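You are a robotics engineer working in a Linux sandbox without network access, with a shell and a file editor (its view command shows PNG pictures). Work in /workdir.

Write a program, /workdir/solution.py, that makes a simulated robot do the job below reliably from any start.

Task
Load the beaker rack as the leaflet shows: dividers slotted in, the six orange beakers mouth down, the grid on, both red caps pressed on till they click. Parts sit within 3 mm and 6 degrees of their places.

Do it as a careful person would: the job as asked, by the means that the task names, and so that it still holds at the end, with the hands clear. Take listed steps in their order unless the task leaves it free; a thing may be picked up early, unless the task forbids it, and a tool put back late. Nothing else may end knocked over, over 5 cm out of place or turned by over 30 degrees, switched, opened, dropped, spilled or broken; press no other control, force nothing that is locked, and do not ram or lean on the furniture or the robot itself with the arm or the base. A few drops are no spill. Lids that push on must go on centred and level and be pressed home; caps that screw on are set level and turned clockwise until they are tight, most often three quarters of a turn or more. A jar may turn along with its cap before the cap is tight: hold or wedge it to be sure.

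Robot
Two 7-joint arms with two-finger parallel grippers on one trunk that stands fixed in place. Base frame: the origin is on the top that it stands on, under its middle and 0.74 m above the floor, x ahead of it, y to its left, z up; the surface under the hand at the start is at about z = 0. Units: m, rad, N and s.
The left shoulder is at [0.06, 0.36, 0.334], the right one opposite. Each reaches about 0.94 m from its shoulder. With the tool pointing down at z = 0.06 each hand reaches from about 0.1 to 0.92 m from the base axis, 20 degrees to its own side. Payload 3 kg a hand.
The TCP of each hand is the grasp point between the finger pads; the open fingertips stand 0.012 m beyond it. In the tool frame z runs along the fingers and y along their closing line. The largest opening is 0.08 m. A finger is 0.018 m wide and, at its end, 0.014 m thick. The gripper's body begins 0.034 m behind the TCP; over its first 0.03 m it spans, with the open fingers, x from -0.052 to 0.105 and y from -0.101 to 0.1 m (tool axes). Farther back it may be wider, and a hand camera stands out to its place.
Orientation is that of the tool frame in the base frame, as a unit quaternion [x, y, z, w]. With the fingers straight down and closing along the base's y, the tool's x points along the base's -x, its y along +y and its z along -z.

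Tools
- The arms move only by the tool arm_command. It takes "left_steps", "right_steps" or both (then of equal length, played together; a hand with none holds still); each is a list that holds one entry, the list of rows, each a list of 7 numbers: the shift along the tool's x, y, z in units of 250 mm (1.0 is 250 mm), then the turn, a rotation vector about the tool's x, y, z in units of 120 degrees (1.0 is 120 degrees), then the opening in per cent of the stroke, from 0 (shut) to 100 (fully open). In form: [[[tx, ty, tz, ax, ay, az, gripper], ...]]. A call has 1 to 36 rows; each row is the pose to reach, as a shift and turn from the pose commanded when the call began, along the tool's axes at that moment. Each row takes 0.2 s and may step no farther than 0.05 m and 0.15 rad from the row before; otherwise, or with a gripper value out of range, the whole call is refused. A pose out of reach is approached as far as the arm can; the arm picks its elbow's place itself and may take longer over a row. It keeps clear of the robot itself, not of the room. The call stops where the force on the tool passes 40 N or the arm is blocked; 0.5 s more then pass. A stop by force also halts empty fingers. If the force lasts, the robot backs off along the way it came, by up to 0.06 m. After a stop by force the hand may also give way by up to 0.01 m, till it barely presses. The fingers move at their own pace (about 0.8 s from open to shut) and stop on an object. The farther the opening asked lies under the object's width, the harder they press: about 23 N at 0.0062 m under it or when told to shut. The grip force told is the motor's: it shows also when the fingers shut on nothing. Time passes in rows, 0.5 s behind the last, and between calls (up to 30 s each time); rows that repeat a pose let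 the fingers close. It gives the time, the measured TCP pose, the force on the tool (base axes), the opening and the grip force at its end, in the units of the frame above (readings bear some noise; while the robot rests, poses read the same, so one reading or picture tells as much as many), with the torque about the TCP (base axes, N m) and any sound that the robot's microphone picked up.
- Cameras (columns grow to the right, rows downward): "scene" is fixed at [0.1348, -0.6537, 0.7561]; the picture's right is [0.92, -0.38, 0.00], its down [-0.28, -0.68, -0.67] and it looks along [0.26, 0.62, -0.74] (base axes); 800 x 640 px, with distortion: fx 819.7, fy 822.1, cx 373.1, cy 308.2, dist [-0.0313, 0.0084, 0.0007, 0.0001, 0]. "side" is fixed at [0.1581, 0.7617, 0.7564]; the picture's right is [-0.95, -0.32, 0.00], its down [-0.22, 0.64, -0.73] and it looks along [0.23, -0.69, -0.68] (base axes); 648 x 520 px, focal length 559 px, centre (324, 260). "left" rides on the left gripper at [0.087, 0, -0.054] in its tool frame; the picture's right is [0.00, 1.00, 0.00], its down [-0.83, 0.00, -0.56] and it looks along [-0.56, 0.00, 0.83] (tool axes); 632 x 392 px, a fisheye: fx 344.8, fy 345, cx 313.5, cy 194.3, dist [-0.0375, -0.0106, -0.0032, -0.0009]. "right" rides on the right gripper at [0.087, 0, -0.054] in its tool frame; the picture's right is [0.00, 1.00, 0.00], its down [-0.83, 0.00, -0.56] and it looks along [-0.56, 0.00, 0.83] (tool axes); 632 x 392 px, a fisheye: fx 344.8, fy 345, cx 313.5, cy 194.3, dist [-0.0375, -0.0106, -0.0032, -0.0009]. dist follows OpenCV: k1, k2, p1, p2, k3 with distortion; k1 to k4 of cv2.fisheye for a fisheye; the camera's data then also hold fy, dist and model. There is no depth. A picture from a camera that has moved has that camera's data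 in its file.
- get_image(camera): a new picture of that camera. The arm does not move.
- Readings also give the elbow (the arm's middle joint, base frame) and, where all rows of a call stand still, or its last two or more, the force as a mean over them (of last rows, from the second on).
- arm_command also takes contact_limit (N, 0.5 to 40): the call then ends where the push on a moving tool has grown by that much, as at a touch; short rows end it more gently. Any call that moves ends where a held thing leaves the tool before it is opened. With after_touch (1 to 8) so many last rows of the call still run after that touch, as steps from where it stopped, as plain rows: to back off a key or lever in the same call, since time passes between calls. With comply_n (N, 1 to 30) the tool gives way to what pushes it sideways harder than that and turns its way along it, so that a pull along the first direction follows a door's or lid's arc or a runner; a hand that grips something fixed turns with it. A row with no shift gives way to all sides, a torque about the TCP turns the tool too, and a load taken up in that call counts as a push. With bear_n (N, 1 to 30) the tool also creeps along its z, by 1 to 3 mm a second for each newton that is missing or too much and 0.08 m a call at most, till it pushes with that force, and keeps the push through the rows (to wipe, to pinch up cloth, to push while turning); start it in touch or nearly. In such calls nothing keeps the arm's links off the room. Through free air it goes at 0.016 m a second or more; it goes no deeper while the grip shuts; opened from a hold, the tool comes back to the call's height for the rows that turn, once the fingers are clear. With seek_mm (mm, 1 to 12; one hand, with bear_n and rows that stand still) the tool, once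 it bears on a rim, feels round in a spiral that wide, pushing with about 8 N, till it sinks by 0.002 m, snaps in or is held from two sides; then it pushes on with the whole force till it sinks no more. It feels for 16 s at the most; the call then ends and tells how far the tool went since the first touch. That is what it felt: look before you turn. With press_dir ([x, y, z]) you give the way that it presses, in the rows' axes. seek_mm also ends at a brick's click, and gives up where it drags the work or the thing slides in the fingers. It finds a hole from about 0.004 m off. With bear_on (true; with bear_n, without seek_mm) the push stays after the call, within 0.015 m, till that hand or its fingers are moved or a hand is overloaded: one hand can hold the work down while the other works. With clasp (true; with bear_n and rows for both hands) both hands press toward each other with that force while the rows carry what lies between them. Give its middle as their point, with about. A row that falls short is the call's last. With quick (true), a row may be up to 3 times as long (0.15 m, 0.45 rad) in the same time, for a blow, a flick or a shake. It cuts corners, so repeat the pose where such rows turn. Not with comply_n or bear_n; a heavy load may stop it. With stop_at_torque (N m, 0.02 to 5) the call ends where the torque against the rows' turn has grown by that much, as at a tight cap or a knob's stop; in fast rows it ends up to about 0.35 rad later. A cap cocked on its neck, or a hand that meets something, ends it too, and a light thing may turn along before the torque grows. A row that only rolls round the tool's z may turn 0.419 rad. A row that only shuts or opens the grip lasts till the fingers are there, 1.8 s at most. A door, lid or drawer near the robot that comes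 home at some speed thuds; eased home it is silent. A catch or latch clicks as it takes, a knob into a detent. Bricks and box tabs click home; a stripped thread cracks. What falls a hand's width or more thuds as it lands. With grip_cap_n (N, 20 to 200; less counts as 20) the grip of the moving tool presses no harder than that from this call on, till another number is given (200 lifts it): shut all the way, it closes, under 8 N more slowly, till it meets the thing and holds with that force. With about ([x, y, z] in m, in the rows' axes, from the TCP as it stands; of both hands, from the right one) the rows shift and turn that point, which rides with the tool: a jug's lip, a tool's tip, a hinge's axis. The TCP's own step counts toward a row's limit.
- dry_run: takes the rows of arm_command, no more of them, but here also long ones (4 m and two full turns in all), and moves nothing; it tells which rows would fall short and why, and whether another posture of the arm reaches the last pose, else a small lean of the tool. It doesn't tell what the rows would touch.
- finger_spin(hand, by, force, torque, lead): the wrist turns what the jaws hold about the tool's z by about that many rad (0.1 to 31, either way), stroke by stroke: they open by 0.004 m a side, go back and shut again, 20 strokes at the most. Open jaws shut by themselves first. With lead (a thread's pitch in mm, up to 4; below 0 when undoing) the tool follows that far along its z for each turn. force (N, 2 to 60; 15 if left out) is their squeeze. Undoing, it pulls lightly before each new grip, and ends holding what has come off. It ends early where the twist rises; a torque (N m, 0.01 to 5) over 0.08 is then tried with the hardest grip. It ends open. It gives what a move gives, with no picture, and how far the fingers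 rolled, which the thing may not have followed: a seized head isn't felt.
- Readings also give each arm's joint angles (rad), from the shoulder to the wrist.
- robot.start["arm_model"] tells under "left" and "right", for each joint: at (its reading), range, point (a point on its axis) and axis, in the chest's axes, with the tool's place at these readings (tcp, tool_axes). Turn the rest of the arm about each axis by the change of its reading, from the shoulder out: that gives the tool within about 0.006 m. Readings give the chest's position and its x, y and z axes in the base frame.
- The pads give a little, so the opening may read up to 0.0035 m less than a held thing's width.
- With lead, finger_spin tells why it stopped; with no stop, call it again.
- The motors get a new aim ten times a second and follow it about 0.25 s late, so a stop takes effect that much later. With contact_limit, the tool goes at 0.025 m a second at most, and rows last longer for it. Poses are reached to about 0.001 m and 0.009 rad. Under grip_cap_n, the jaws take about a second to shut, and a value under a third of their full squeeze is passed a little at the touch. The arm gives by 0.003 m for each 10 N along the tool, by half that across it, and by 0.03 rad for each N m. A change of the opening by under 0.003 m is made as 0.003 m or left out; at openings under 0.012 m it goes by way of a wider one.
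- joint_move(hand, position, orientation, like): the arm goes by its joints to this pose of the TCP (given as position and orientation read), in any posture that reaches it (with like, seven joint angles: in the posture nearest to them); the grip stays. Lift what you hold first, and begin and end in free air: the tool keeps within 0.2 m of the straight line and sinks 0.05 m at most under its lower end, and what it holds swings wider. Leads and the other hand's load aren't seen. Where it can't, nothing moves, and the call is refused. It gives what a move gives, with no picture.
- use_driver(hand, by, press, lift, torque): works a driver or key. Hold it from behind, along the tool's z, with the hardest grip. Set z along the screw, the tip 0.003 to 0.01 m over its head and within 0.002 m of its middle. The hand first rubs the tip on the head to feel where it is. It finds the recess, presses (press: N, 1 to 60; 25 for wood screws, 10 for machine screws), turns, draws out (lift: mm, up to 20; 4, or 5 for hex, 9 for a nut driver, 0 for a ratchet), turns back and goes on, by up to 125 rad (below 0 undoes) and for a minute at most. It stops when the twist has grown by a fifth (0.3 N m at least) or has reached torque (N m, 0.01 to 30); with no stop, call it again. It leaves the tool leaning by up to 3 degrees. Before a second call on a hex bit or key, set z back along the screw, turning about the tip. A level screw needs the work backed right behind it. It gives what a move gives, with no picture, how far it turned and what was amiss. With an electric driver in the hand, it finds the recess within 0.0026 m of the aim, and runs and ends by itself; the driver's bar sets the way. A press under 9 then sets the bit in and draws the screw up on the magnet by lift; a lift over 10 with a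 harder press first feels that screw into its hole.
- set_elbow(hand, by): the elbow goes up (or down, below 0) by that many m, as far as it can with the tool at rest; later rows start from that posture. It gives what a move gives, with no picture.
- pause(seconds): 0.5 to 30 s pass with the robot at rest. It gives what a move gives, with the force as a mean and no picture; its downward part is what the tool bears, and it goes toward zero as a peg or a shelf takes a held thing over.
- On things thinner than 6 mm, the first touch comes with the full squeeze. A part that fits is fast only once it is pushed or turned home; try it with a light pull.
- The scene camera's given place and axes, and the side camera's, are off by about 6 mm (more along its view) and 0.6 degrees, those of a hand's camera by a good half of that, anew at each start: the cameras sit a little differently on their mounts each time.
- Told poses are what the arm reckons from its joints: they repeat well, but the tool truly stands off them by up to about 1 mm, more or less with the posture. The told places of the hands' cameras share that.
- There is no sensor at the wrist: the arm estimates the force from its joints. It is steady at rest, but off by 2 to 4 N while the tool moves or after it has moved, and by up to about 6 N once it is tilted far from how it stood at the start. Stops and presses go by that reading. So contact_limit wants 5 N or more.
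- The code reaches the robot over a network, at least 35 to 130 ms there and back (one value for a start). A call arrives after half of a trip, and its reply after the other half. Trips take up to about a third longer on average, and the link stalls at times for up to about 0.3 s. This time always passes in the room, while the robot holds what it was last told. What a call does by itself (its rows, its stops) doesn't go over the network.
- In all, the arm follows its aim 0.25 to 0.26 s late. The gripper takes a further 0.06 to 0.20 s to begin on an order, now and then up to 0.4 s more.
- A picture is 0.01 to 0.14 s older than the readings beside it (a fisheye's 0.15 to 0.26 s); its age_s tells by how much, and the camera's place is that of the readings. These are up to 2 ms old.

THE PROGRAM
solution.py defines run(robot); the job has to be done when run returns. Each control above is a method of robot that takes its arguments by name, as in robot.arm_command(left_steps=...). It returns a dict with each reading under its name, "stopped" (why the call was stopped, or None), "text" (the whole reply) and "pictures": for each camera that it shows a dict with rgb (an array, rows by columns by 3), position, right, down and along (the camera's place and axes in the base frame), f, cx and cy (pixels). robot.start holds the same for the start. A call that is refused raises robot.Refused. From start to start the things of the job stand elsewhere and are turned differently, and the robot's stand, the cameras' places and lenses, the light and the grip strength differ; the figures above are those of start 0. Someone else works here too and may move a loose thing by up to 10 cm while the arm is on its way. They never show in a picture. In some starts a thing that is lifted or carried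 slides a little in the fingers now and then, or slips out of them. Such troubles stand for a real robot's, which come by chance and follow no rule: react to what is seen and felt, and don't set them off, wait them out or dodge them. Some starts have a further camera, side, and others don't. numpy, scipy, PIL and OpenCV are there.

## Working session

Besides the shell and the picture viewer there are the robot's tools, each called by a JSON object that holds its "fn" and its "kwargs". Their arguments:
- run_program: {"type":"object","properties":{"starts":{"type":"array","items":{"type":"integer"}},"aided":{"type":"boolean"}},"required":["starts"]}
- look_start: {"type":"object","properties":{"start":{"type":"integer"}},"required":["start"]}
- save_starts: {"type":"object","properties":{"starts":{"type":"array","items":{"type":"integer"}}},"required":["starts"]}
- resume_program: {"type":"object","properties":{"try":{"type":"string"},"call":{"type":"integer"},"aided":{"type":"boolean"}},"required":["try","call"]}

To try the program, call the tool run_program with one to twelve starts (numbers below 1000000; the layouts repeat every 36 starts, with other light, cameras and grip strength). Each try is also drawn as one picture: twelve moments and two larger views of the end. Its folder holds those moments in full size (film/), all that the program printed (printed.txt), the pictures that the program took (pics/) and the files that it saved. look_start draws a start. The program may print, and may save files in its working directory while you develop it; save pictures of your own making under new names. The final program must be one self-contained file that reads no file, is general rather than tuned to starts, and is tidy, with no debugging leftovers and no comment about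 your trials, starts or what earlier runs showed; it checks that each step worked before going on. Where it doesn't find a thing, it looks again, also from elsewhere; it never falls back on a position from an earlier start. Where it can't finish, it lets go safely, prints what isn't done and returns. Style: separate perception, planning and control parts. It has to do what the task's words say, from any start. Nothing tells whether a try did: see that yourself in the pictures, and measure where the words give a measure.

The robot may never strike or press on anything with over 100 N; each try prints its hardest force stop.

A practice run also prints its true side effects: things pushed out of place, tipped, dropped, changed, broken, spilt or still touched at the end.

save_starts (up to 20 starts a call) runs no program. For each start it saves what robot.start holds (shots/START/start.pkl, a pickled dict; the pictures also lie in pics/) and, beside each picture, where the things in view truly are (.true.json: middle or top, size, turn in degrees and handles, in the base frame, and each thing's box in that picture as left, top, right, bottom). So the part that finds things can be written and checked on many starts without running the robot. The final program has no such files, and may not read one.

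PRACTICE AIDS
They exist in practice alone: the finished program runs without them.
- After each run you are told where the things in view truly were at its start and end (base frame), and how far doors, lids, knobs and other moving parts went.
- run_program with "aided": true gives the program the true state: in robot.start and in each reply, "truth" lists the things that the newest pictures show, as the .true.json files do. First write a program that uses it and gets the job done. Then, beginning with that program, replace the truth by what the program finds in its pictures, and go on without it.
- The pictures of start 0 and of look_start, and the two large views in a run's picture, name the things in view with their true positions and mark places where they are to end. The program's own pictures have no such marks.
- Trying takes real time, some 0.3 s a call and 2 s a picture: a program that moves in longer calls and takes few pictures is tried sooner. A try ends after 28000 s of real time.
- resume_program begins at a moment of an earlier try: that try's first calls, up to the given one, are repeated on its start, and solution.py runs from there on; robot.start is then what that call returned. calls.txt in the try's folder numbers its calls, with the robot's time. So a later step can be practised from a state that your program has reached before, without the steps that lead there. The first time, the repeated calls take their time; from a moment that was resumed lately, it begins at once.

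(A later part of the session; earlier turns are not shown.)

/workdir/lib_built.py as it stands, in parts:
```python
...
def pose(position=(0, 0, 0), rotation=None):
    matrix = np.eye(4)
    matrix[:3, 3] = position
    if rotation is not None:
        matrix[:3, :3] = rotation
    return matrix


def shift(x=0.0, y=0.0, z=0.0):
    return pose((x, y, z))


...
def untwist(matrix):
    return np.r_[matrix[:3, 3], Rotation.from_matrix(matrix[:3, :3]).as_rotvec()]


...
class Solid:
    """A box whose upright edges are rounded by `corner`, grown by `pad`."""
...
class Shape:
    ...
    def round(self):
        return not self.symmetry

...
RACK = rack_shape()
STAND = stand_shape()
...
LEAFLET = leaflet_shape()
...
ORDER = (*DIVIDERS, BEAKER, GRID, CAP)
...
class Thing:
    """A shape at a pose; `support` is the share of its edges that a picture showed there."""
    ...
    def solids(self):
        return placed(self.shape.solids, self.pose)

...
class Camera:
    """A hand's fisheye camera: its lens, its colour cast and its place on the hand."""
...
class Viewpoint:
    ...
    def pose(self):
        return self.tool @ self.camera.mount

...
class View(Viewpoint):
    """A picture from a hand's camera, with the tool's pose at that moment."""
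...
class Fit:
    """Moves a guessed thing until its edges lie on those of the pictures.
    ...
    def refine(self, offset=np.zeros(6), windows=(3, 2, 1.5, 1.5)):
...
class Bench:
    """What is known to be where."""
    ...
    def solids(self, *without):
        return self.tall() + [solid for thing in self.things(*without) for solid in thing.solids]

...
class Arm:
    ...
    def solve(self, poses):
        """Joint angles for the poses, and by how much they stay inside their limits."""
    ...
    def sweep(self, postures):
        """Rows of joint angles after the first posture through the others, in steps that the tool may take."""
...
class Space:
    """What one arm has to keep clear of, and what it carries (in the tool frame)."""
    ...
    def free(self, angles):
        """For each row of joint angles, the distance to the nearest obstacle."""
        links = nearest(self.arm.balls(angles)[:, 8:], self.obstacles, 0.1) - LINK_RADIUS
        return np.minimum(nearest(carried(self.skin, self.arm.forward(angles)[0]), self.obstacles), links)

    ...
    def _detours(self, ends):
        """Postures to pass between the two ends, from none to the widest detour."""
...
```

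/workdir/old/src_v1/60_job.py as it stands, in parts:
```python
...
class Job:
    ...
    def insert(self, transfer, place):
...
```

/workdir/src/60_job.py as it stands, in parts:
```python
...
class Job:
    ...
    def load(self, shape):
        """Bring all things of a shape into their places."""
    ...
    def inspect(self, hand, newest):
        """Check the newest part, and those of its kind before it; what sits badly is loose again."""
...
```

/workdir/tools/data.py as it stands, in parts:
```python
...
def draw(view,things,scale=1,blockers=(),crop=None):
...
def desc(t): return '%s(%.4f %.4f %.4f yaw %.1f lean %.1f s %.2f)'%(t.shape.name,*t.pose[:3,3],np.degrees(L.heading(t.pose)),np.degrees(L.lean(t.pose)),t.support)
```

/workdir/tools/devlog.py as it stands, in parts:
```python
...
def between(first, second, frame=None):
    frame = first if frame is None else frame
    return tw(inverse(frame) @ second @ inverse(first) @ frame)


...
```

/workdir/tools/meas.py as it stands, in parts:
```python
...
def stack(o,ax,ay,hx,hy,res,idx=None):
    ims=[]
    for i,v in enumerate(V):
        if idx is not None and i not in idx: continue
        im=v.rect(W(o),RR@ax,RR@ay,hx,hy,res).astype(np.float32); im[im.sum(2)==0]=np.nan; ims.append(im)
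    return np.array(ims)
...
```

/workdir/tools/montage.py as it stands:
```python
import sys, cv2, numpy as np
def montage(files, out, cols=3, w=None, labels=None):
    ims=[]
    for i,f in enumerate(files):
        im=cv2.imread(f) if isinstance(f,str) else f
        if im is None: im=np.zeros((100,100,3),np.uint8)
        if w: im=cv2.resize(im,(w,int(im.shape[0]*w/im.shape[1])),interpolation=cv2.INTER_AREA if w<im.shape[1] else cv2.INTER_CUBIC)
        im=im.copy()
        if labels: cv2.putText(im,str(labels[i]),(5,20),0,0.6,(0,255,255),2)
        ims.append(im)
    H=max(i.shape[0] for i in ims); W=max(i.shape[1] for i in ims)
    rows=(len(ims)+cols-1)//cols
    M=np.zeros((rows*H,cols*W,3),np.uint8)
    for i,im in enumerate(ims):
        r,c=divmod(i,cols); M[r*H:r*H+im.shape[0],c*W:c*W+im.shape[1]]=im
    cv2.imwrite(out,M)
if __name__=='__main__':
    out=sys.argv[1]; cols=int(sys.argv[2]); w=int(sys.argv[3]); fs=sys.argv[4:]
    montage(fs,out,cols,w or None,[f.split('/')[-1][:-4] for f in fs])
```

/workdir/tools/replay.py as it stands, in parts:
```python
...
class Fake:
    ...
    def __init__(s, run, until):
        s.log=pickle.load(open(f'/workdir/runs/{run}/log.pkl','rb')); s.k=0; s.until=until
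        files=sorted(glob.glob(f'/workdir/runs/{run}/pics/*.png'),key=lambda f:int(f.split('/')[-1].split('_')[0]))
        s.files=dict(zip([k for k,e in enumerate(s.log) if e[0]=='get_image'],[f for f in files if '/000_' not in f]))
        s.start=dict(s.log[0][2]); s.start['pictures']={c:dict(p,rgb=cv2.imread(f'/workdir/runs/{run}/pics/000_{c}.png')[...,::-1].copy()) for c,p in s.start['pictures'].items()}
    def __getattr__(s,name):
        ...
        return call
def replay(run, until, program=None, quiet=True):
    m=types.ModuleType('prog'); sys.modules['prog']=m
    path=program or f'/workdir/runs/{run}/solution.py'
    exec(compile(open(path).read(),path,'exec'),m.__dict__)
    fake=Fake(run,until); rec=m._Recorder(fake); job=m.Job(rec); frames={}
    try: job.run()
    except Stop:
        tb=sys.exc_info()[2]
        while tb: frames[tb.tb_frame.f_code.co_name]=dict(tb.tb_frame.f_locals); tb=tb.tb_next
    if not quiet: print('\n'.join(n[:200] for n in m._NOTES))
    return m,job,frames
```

View /workdir/tmp/a.png

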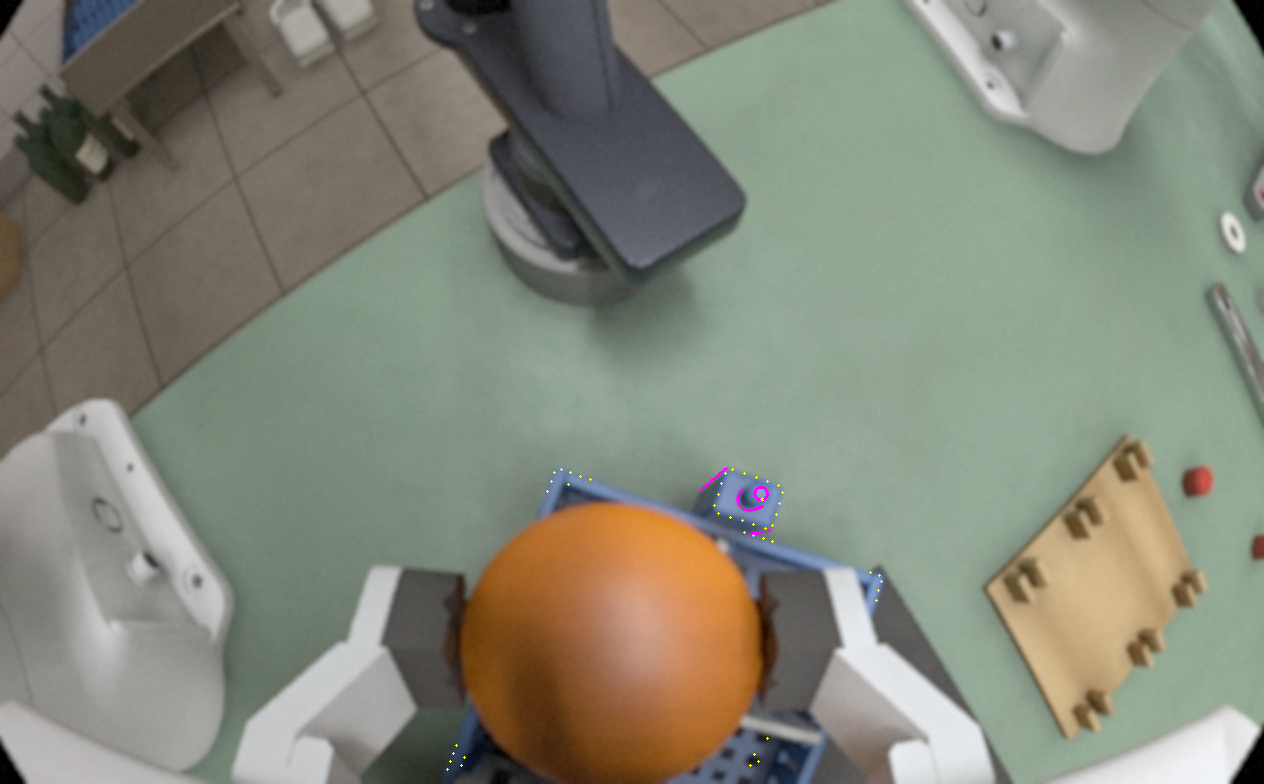

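```bash
cd /workdir; sed -n '131,260p' runs/019_start10/notes.txt | grep -vE "other|confirm|gripped" | cut -c1-170 | tail -75; echo; grep -vE "other|confirm|gripped" runs/019_start2/notes.txt | cut -c1-150 | awk 'NR<42'
```

```text
#749   placed 209 0.81 [-1.2  0.5 -0.  -0.1  0.  -0. ]
#757 pick right beaker(0.2595 -0.4291 -0.0009 y0.0 l0.2 s0.94) moved [0.1 0.9 0.4 0.2 0.1 0.0] grip [0.0 0.0 81.0 -0.0 -148.0 -0.0] 4.07 place
#767   load 66 0.73 [0.3 0.1 0.2 -0.1 0.2 -0.2]
#767   rack 341 0.7 [-0.2 -0.1 -0.0 0.0 0.0 -0.1]
#769   load 67 0.61 [0.2 0.2 -0.2 -0.0 -0.1 -0.0]
#769   rack 674 0.67 [0.2 0.1 0.0 -0.0 -0.0 0.1]
#772 inserted right False [-0.3 -0.0 0.4 -0.1 -0.2 0.1] [1.3, 1.0, 0.7]
#783   rack 2025 0.74 [0.1 0.1 -0.0 -0.0 -0.0 0.0]
#783   placed 170 0.69 [ 0.5 -0.3 -0.1 -0.  -0.  -0. ]
#790 pick right beaker(0.3471 -0.4628 -0.0009 y0.0 l0.2 s0.95) moved [0.1 1.5 1.2 0.4 0.1 0.0] grip [0.0 0.0 81.0 -0.0 -156.0 -0.0] 4.99 place
#801   load 63 0.65 [0.4 0.1 0.2 -0.0 0.2 -0.0]
#801   rack 504 0.74 [-0.1 -0.1 -0.0 -0.0 -0.0 0.1]
#803   load 63 0.62 [0.2 0.3 0.6 -0.1 1.2 -0.2]
#803   rack 1023 0.76 [0.2 0.1 0.0 0.0 0.0 -0.0]
#806 inserted right False [0.5 -0.3 1.3 0.1 -0.3 0.2] [2.2, -1.5, 0.4]
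#817   rack 2024 0.77 [-0.2 0.0 -0.0 0.0 0.0 -0.0]
#817   placed 168 0.7 [ 1.7 -0.2 -0.  -0.   0.  -0. ]
#826 pick left beaker(0.4245 -0.3251 -0.0001 y0.0 l0.2 s1.00) moved [0.5 -0.2 0.8 0.0 0.0 0.0] grip [0.0 0.0 81.0 -0.0 -172.0 -0.0] 5.11 place
#836   load 66 1 [0.1 0.1 0.5 -0.0 0.6 -0.0]
#836   rack 613 0.85 [0.3 -0.1 0.0 -0.0 -0.0 0.0]
#838   load 66 0.98 [0.1 0.0 -0.3 -0.1 -0.4 -0.0]
#838   rack 1143 0.84 [0.1 0.1 0.0 0.0 0.0 -0.0]
#841 inserted left False [-0.1 -0.2 0.7 -0.1 -0.1 -0.2] [0.5, -0.6, -0.4]
#851   rack 1823 0.72 [0.0 -0.3 0.0 0.0 0.0 -0.0]
#851   placed 185 0.67 [ 0.   1.8  0.1  0.  -0.  -0. ]
#858 pick left beaker(0.3226 -0.3191 -0.0002 y0.0 l0.2 s1.00) moved [0.4 0.3 1.2 0.2 0.1 0.0] grip [0.0 0.0 81.0 -0.0 -172.0 -0.0] 5.18 place
#868   load 66 0.95 [0.3 -0.0 0.2 0.0 0.4 0.0]
#868   rack 593 0.8 [-0.4 0.1 -0.0 -0.0 -0.0 0.1]
#870   load 66 1 [0.0 -0.0 -0.2 0.0 -0.3 0.0]
#870   rack 1042 0.78 [-0.1 0.2 0.0 0.0 0.0 -0.0]
#873 inserted left False [0.5 -0.2 1.9 -0.0 -0.1 0.3] [-0.6, 0.2, 0.5]
#883   rack 1431 0.68 [0.3 -0.2 0.0 0.0 0.0 -0.1]
#883   placed 182 0.69 [-0.1  1.4  0.2 -0.  -0.  -0. ]
#892 pick right beaker(0.5073 -0.3937 -0.0011 y0.0 l0.2 s0.97) moved [-0.1 1.1 -0.0 0.4 0.1 0.0] grip [0.0 0.0 81.0 -0.0 -164.0 -0.0] 4.91 place
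#902   load 69 0.61 [0.4 -0.1 0.4 0.0 0.6 0.1]
#902   rack 541 0.56 [-0.2 -0.1 -0.0 0.0 0.0 -0.0]
#912 SETBACK the rack is not where it was [ 214.5 -135.4  253. ]
#914   load 68 0.81 [0.4 -0.1 0.0 0.1 0.3 0.1]
#914   rack 509 0.59 [0.0 0.0 0.0 -0.0 -0.0 0.1]
#926 SETBACK the rack is not where it was [ 214.2 -135.2  253.4]
#928   load 68 0.72 [-0.1 0.0 0.3 -0.0 0.5 -0.0]
#928   rack 460 0.68 [-0.2 0.4 0.0 0.0 0.0 -0.0]
#930   load 68 0.68 [-0.0 -0.0 -0.1 0.1 -0.3 0.1]
#930   rack 920 0.65 [0.1 0.0 0.0 0.0 0.0 -0.0]
#933 inserted right False [0.3 -0.4 0.8 0.1 -0.1 0.0] [2.8, -0.5, -0.4]
#943   rack 1178 0.66 [-0.1 -0.2 -0.0 -0.0 -0.0 0.0]
#943   placed 207 0.71 [ 1.5  0.9  0.1 -0.  -0.  -0. ]
#953 pick left grid(0.4657 -0.1212 0.0006 y90.3 l0.2 s0.99) moved [0.1 -0.5 -0.4 0.2 0.1 0.0] grip [0.0 0.0 21.0 -127.3 127.3 0.0] 6.11 place
#964   load 318 0.88 [0.1 -0.1 -0.0 0.0 -0.2 -0.1]
#964   rack 272 0.79 [0.0 -0.5 -0.0 -0.0 -0.0 0.1]
#966   load 318 0.88 [-0.0 -0.0 -0.0 -0.0 -0.0 -0.0]
#966   rack 500 0.86 [-0.1 0.1 0.0 -0.0 -0.0 0.0]
#969     > {'stopped': 'row 12 (left hand): the force on the tool changed b'}
#969 inserted left True [-0.3 0.2 1.8 0.1 -0.2 0.1] [0.1, -1.6, 0.8]
#979   rack 1111 0.72 [0.3 0.2 0.0 0.0 0.0 -0.0]
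#979   placed 1294 0.93 [-0.6  0.6  1.7 -0.1  0.  -0.1]
#987 pick left cap(0.3413 0.2370 -0.0007 y0.0 l0.1 s0.91) moved [0.3 0.6 -0.2 -0.1 0.0 0.0] grip [0.0 0.0 23.6 -0.0 -156.0 -0.0] 4.75 place
#998   load 27 0.89 [-0.2 0.0 0.2 -0.0 -0.2 -0.0]
#998   rack 206 0.85 [0.0 -0.2 -0.0 0.0 0.0 -0.0]
#1000   load 27 0.93 [0.0 -0.1 -0.0 0.0 -0.1 0.0]
#1000   rack 412 0.84 [0.0 0.0 0.0 -0.0 -0.0 0.0]
#1003 inserted left False [-1.1 -0.7 0.7 -0.2 -0.0 -0.3] [1.9, -0.1, 4.5]
#1004     > {'stopped': 'row 13 (left hand): the force on the tool changed b', 'heard': 'snap'}
#1016   rack 502 0.79 [-0.2 -0.0 -0.0 0.0 0.0 -0.1]
#1016   placed 172 0.93 [-0.2  0.3  2.   0.   0.   0. ]
#1023 pick left cap(0.4415 0.2856 -0.0006 y0.0 l0.3 s0.97) moved [0.3 0.3 -0.5 -0.0 -0.0 0.0] grip [0.0 0.0 21.0 0.0 180.0 0.0] 5.06 place
#1034   load 32 0.72 [-0.5 -0.0 0.5 0.0 0.0 -0.0]
#1034   rack 282 0.82 [-0.4 0.0 -0.0 -0.0 -0.0 0.1]
#1036   load 32 0.91 [0.2 0.0 -0.0 -0.0 0.7 0.0]
#1036   rack 507 0.86 [0.0 0.1 0.0 0.0 0.0 -0.1]
#1039     > {'stopped': 'row 10 (left hand): the force on the tool changed b'}
#1039 inserted left True [-0.1 -0.1 2.4 -0.3 0.3 0.1] [0.2, -0.8, 1.4]
#1040     > {'stopped': 'row 10 (left hand): the force on the tool changed b', 'heard': 'snap'}
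#1050   rack 492 0.82 [0.4 0.3 0.0 -0.0 -0.0 0.1]
#1050   placed 180 0.93 [ 0.2  0.3  2.1 -0.  -0.  -0. ]

#34 cal left rack(0.2083 -0.0692 0.0025 y4.0 l1.3 s0.00) [-0.8 -0.9 -3.2 -0.2 0.2 -0.2] 6
#56 cal right rack(0.2079 -0.0693 0.0027 y4.0 l1.3 s0.00) [-0.1 -0.8 -5.1 -0.1 0.4 -0.0] 6
#56 survey rack(0.2079 -0.0693 0.0027 y4.0 l1.3 s0.00) divider stand(0.3349 0.2295 -0.0006 y-0.0 l2.0 s0.76) short divider(0.3346 0.2329 0.0067 y0.1 l
#67 pick left long divider(0.3356 0.1781 0.0094 y0.1 l0.7 s0.96) moved [1.0 0.3 1.4 -0.2 -0.5 -0.1] grip [0.0 0.0 49.0 -0.0 -164.0 -0.0] 6.08 place
#77   rack 787 0.99 [0.6 0.1 -0.0 0.0 -0.0 0.1]
#79   rack 1473 0.99 [-0.2 0.0 0.0 0.0 -0.0 0.0]
#82     > {'stopped': 'row 20 (left hand): the force on the tool changed b'}
#82 inserted left True [0.3 0.3 1.0 -0.2 -0.7 -0.3] [-1.1, 1.0, 1.0]
#93   rack 2592 0.88 [-0.0 -0.2 -0.0 -0.0 0.0 -0.1]
#93   placed 724 0.8 [ 0.4 -0.1 -0.1 -0.  -0.  -0. ]
#102 pick left short divider(0.3320 0.2323 0.0081 y0.1 l2.4 s0.89) moved [-2.5 -0.5 1.4 -0.5 0.1 -0.0] grip [27.0 0.0 50.0 -0.0 -164.0 -0.0] 5.13 plac
#112   rack 1066 0.83 [0.1 0.2 -0.0 0.0 -0.0 0.1]
#114   rack 2015 0.83 [-0.2 -0.0 0.0 -0.0 0.0 -0.0]
#117     > {'stopped': 'row 6 (left hand): the force on the tool changed by'}
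#117 inserted left True [0.7 0.7 40.8 0.2 0.1 0.2] [-2.4, -1.6, 0.6]
#117 SETBACK the short divider does not go in [242.6 -92.9  99.1]
#131 measured 3 370 0.88 [-2.9 0.1 -1.0 0.2 -0.1 -0.1]
#131   rack 2824 0.78 [0.0 -1.8 -0.0 -0.0 0.0 -0.2]
#137 inserted left False [-0.5 0.1 0.0 0.1 0.0 -0.3] [-1.7, -0.7, 3.4]
#148   rack 2769 0.84 [0.1 0.3 -0.0 -0.0 0.0 -0.3]
#148   placed 448 0.78 [ 0.7 -0.1  0.2 -0.1 -0.   0.4]
#156 pick left short divider(0.3368 0.2824 0.0076 y0.0 l0.5 s0.97) moved [2.2 -0.8 1.2 -0.9 -0.1 -0.1] grip [36.0 0.0 50.0 -0.0 -164.0 -0.0] 5 place
#167   rack 972 0.83 [-0.0 0.2 0.0 0.0 -0.0 0.1]
#169   rack 1828 0.83 [0.0 -0.2 -0.0 -0.0 0.0 -0.0]
#172 inserted left False [-0.1 -0.1 -0.7 0.2 0.1 -0.2] [-2.4, -1.0, 4.5]
#183   rack 2488 0.81 [0.2 1.8 -0.0 -0.0 0.0 -0.5]
#183   placed 426 0.78 [-0.3 -0.1 -0.1 -0.  -0.   0.2]
#194 pick right beaker(0.2157 -0.3333 -0.0005 y0.0 l0.1 s0.98) moved [-0.2 0.0 -0.6 0.1 0.0 0.0] grip [0.0 0.0 81.0 -0.0 -132.0 -0.0] 3.48 place
#205   load 64 1 [0.4 0.7 -0.2 -0.1 0.1 -0.6]
#205   rack 159 0.48 [2.2 0.3 -0.0 0.0 -0.0 1.7]
#218   load 64 1 [-0.0 0.3 0.0 -0.0 -0.0 -0.3]
#218   rack 159 0.51 [2.6 0.7 -0.1 0.0 -0.0 1.8]
#230   load 64 1 [-0.1 0.2 0.1 -0.0 0.0 -0.2]
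#230   rack 163 0.48 [2.4 0.6 -0.1 0.0 -0.0 1.7]
#242   load 64 1 [-0.0 0.1 -0.1 -0.0 -0.1 -0.1]
#242   rack 160 0.52 [2.6 0.4 -0.1 0.0 -0.0 1.6]
#254   load 64 1 [-0.0 0.2 -0.1 -0.0 -0.0 -0.2]
#254   rack 158 0.49 [2.7 0.6 -0.1 0.0 -0.0 1.6]
#266   load 64 1 [-0.1 0.0 -0.0 -0.0 -0.1 -0.0]
#266   rack 159 0.55 [2.5 0.6 -0.1 0.0 -0.0 1.6]
#278   load 64 1 [-0.0 0.0 -0.1 -0.0 -0.0 -0.0]
```

```bash
cd /workdir; grep -E "^#(10[0-9]|11[0-9]) " runs/019_start2/notes.txt | cut -c1-170; cat > tmp/t.py <<'E'
import sys; sys.path.insert(0,'tools')
from replay import *
import data, lib_built
from montage import montage
m,job,fr=replay('019_start2',102)
data.L=m
f=fr['fetch']; b=job.bench
V=f['views']; th=f['thing']; seen=f['seen']
print(data.desc(th),data.desc(seen))
blk=b.solids(seen)
tr=m.Thing(th.shape,m.shift(0.335,0.2305,0.008))
s=m.Fit(tr,V,m.ROUGH,blk,m.pose(tr.pose[:3,3])).refine(); print(data.desc(s),s.count)
ims=[data.draw(v,[t],3,blk,(750,600)) for t in (seen,s) for v in V]
montage([(255*(im/255.)**0.7).astype(np.uint8) for im in ims],'tmp/a.png',2,750,['a','b','c','d'])
E
python3 tmp/t.py
```

```text
#102 pick left short divider(0.3320 0.2323 0.0081 y0.1 l2.4 s0.89) moved [-2.5 -0.5 1.4 -0.5 0.1 -0.0] grip [27.0 0.0 50.0 -0.0 -164.0 -0.0] 5.13 place
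#105   confirm 68 0.75 [3.5 0.1 -0.3 0.0 0.0 -0.1]
#107   confirm 54 0.81 [-0.0 0.3 -0.8 -0.0 -0.0 -0.1]
#108 gripped 0.0039 42.5
#112   rack 1066 0.83 [0.1 0.2 -0.0 0.0 -0.0 0.1]
#114   rack 2015 0.83 [-0.2 -0.0 0.0 -0.0 0.0 -0.0]
#117     > {'stopped': 'row 6 (left hand): the force on the tool changed by'}
#117 inserted left True [0.7 0.7 40.8 0.2 0.1 0.2] [-2.4, -1.6, 0.6]
#117 SETBACK the short divider does not go in [242.6 -92.9  99.1]
short divider(0.3346 0.2329 0.0067 yaw 0.1 lean 2.9 s 0.92) short divider(0.3320 0.2323 0.0081 yaw 0.1 lean 2.4 s 0.89)
short divider(0.3347 0.2307 0.0079 yaw 0.0 lean 0.6 s 0.93) 335
```

View /workdir/tmp/a.png

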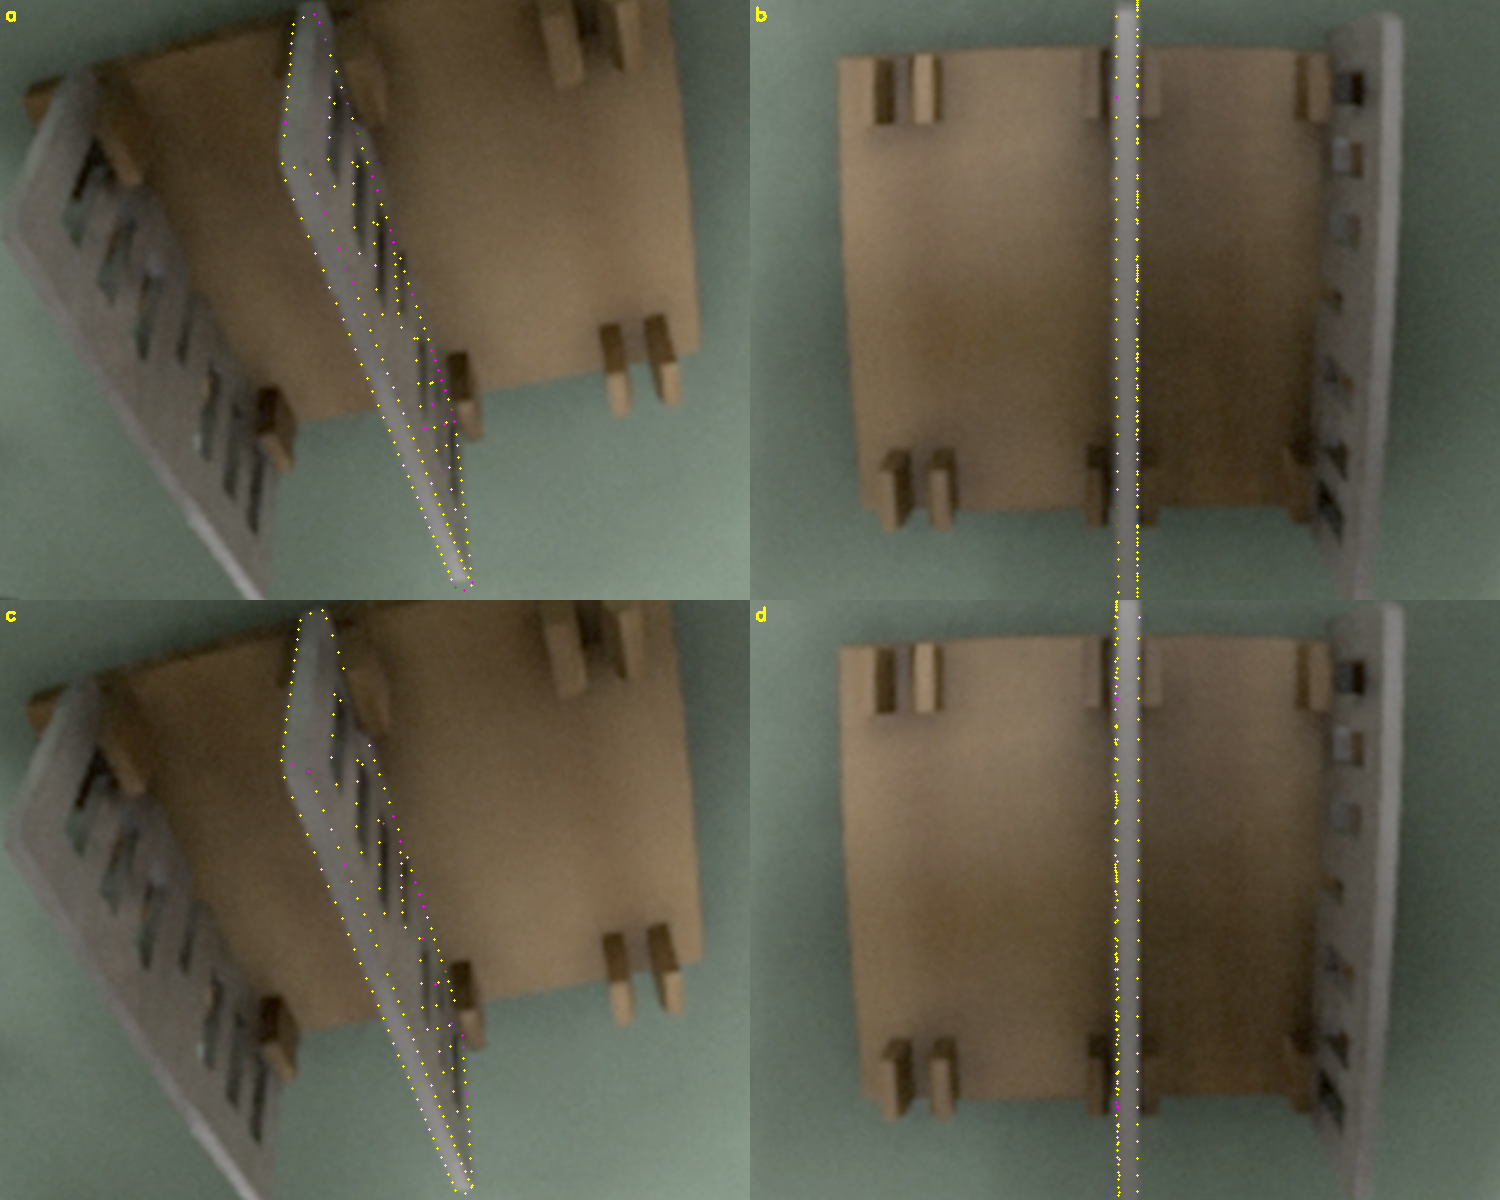

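```bash
cd /workdir; sed -i 's/def replay(run, until, program=None, quiet=True):/def replay(run, until, program=None, quiet=True, hook=None):/; s/    fake=Fake(run,until); rec/    if hook: hook(m)\n    fake=Fake(run,until); rec/' tools/replay.py
cat > tmp/t.py <<'E'
import sys; sys.path.insert(0,'tools')
from replay import *
import data
keep=[]
def hook(m):
    old=m.Bench.read_rack
    def rr(self,views,blockers=()):
        keep.append((len(m.REC.log)-1,self.rack.pose.copy(),list(views),self.solids(self.rack)+list(blockers)))
        r=old(self,views,blockers)
        if len(views)>2:
            s=m.Fit(self.rack,views,(0.004,0.004,0.003,0.03,0.03,0.03),self.solids(self.rack)+list(blockers)).refine()
            print(len(m.REC.log)-1,data.desc(s),m.between(self.rack.pose,s.pose),round(self.rack.support,2))
        return r
    m.Bench.read_rack=rr
m,job,fr=replay(sys.argv[1],int(sys.argv[2]),hook=hook)
E
export OMP_NUM_THREADS=1 OPENBLAS_NUM_THREADS=1; (python3 tmp/t.py 019_start2 190 > tmp/o1.txt &  python3 tmp/t.py 019_start6 600 > tmp/o2.txt; wait); cat tmp/o1.txt tmp/o2.txt
```

```text
93 rack(0.2084 -0.0693 0.0024 yaw 4.0 lean 1.3 s 0.90) [0.0 0.0 -0.3 0.1 -0.0 0.0] 0.88
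131 rack(0.2082 -0.0711 0.0024 yaw 3.8 lean 1.3 s 0.78) [-0.2 -0.0 -0.3 -0.0 0.0 -0.0] 0.78
148 rack(0.2084 -0.0706 0.0027 yaw 3.5 lean 1.2 s 0.84) [-0.0 0.0 -0.0 0.1 0.1 0.0] 0.84
183 rack(0.2085 -0.0688 0.0025 yaw 3.1 lean 1.3 s 0.82) [0.0 0.0 -0.2 0.0 -0.1 -0.0] 0.81
88 rack(0.2550 -0.0111 0.0033 yaw 20.5 lean 0.1 s 0.88) [-0.0 -0.0 0.1 0.0 -0.0 0.0] 0.88
123 rack(0.2550 -0.0115 0.0031 yaw 20.6 lean 0.1 s 0.84) [0.0 -0.0 -0.0 -0.0 -0.0 0.0] 0.84
156 rack(0.2554 -0.0118 0.0031 yaw 20.4 lean 0.1 s 0.80) [0.0 0.0 -0.0 0.1 -0.0 0.0] 0.8
193 rack(0.2553 -0.0113 0.0032 yaw 20.4 lean 0.1 s 0.80) [0.0 0.0 0.1 0.1 -0.1 -0.0] 0.8
225 rack(0.2552 -0.0113 0.0030 yaw 20.4 lean 0.0 s 0.82) [-0.0 0.0 -0.1 0.1 0.1 0.0] 0.82
267 rack(0.2553 -0.0117 0.0031 yaw 20.4 lean 0.2 s 0.74) [0.0 -0.1 0.0 -0.1 -0.0 0.0] 0.74
299 rack(0.2552 -0.0119 0.0029 yaw 20.4 lean 0.1 s 0.75) [0.0 -0.1 -0.2 -0.1 0.0 0.0] 0.75
332 rack(0.2553 -0.0117 0.0031 yaw 20.4 lean 0.2 s 0.76) [0.0 -0.1 0.0 -0.1 -0.1 -0.0] 0.75
367 rack(0.2552 -0.0115 0.0034 yaw 20.5 lean 0.0 s 0.75) [-0.1 -0.1 0.3 0.1 0.1 0.0] 0.75
400 rack(0.2554 -0.0113 0.0032 yaw 20.5 lean 0.1 s 0.65) [0.1 0.0 0.1 -0.0 -0.1 0.0] 0.64
434 rack(0.2552 -0.0117 0.0031 yaw 20.4 lean 0.1 s 0.65) [0.0 0.0 0.0 0.0 -0.1 -0.0] 0.65
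469 rack(0.2551 -0.0118 0.0032 yaw 20.4 lean 0.1 s 0.64) [0.0 0.2 0.1 0.2 -0.0 0.0] 0.65
509 rack(0.2556 -0.0116 0.0033 yaw 20.7 lean 0.2 s 0.88) [0.0 -0.1 0.2 -0.1 0.0 0.0] 0.87
```

```bash
cd /workdir; cat > tmp/t3.py <<'E'
import sys; sys.path.insert(0,'tools')
from replay import *
import data
np.set_printoptions(precision=3,suppress=True,linewidth=200)
def hook(m):
    old=m.Space.route
    def route(self,start,goal,margin=0.015):
        r=old(self,start,goal,margin)
        if r is None:
            np.set_printoptions(precision=3,suppress=True,linewidth=200)
            (end,),(room,)=self.arm.solve([goal]); ends=np.array([start,end])
            print(len(m.REC.log)-1,'NO WAY',ends,room,self.free(ends),goal[:3,3],self.opening)
            for p in list(self._detours(ends))[::4]:
                a=self.arm.sweep([start,*p,end]); f=self.free(a); print('   ',len(p),len(a),f.min().round(3),f.argmin())
        return r
    m.Space.route=route
m,job,fr=replay(sys.argv[1],int(sys.argv[2]),hook=hook)
E
export OMP_NUM_THREADS=1 OPENBLAS_NUM_THREADS=1; (python3 tmp/t3.py 019_start6 480 > tmp/o1.txt &  timeout 500 python3 tmp/t3.py 019_start10 720 > tmp/o2.txt; wait); cat tmp/o1.txt tmp/o2.txt
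```

```text
234 NO WAY [[ 1.166  0.897 -0.037  1.117  0.136  1.272 -2.576]
 [ 1.189  0.544  0.     1.607  0.169  0.977  1.619]] 0.258306399217284 [0.029 0.011] [ 0.299 -0.29   0.216] 0.08
    0 34 0.009 31
    1 36 0.008 33
    1 37 0.007 34
    1 38 0.008 35
    1 34 0.001 30
    1 34 -0.003 29
    1 35 -0.005 31
476 NO WAY [[ 1.257  0.068  0.061  2.583  0.119  0.326 -0.358]
 [ 1.329  0.279  0.     2.201  0.229  0.658  1.497]] 0.38014148167490597 [0.023 0.019] [0.181 0.184 0.157] 0.08
    0 17 -0.007 12
    1 18 -0.011 13
    1 19 -0.02 11
    2 26 -0.012 16
    1 17 -0.005 13
    1 19 -0.015 15
    1 25 -0.015 20
716 NO WAY [[-0.85  -0.445  0.01   2.506  0.003  1.084 -0.054]
 [ 1.462 -0.775  0.     2.915  0.174  0.899 -0.995]] 0.09159843480418742 [0.04 0.02] [0.075 0.045 0.284] 0.08
    0 27 -0.023 23
    1 29 -0.023 25
    1 30 -0.026 23
    2 36 0.01 27
    1 29 -0.037 25
    1 29 -0.041 25
    1 28 -0.03 24
```

```bash
cd /workdir; cat > tools/dump.py <<'E'
"""dump.py RUN [until]: saves every fit of a try as plain data (tmp/fits_RUN.pkl)."""
import sys; sys.path.insert(0,'tools')
from replay import *
import inspect
run=sys.argv[1]; out=[]
def hook(m):
    oldv=m.View.__init__
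    def vi(self,camera,rgb,tool,opening):
        oldv(self,camera,rgb,tool,opening); self.k=m.REC._robot.k; self.opening=opening; self.side=m.REC._robot.log[self.k][1]['camera']
    m.View.__init__=vi
    sol=lambda S:[(s.frame,s.half,s.corner,s.pad) for s in S]
    old=m.Fit.search
    def search(self,*fr):
        r=old(self,*fr)
        out.append(dict(k=m.REC._robot.k,stack=[f.function for f in inspect.stack(0)[1:5]],shape=self.guess.shape.name,guess=self.guess.pose,spread=self.spread,frame=self.frame,freedoms=fr,
            blockers=sol(self.blockers),views=[dict(k=v.k,side=v.side,file=m.REC._robot.files[v.k],tool=v.tool,opening=v.opening,mount=v.camera.mount,gains=v.camera.gains,hand=sol(v.hand)) for v in self.views],
            pose=r.pose,support=r.support,count=r.count))
        return r
    m.Fit.search=search
replay(run,int(sys.argv[2]) if len(sys.argv)>2 else 9999,hook=hook)
pickle.dump(out,open(f'tmp/fits_{run}.pkl','wb')); print(run,len(out))
E
cat > tools/fits.py <<'E'
"""Loads dumped fits for the current library."""
import pickle, cv2, numpy as np, data, functools
from lib_built import *
from montage import montage
np.set_printoptions(precision=2,suppress=True,linewidth=200)
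SHAPES={s.name:s for s in (RACK,STAND,LEAFLET,*ORDER)}
@functools.cache
def camera(run,side): return Camera(dict(data.log(run)[0][2]['pictures'][side],rgb=np.zeros((392,632,3))))
def fits(run): return [dict(f,run=run) for f in pickle.load(open(f'/workdir/tmp/fits_{run}.pkl','rb'))]
def unpack(f):
    V=[]
    for d in f['views']:
        c=camera(f['run'],d['side']); c.mount,c.gains=d['mount'],d['gains']
        v=View(c,cv2.imread(d['file'])[...,::-1],d['tool'],d['opening']); n=len(v.hand); v.hand+=[Solid(*s) for s in d['hand'][7:]]; V.append(v)
    return Thing(SHAPES[f['shape']],f['guess']),V,[Solid(*s) for s in f['blockers']]
def tw(matrix): return "[" + " ".join("%.1f" % v for v in untwist(matrix) * np.repeat([1e3, 57.3], 3)) + "]"
def bright(im): return (255*(im/255.)**0.7).astype(np.uint8)
E
export OMP_NUM_THREADS=1 OPENBLAS_NUM_THREADS=1; (timeout 570 python3 tools/dump.py 019_start6 & timeout 570 python3 tools/dump.py 019_start10; wait)
```

```text
019_start6 229
019_start10 355
```

```bash
cd /workdir; cat > tmp/t.py <<'E'
import sys; sys.path.insert(0,'tools')
from fits import *
F=fits('019_start6'); ims=[];lab=[]
for f in F:
    if (f['k'],f['stack'][1] if f['stack'][0]=='locate' else f['stack'][0]) in [(205,'confirm'),(488,'confirm'),(311,'confirm'),(252,'in_hand'),(354,'in_hand'),(176,'in_hand')]:
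        g,V,B=unpack(f); ims.append(bright(data.draw(V[0],[Thing(g.shape,f['pose'])],2,B,(500,500)))); lab.append('%d %.2f'%(f['k'],f['support']))
montage(ims,'tmp/a.png',3,500,lab)
E
python3 tmp/t.py
```

```text
(no output)
```

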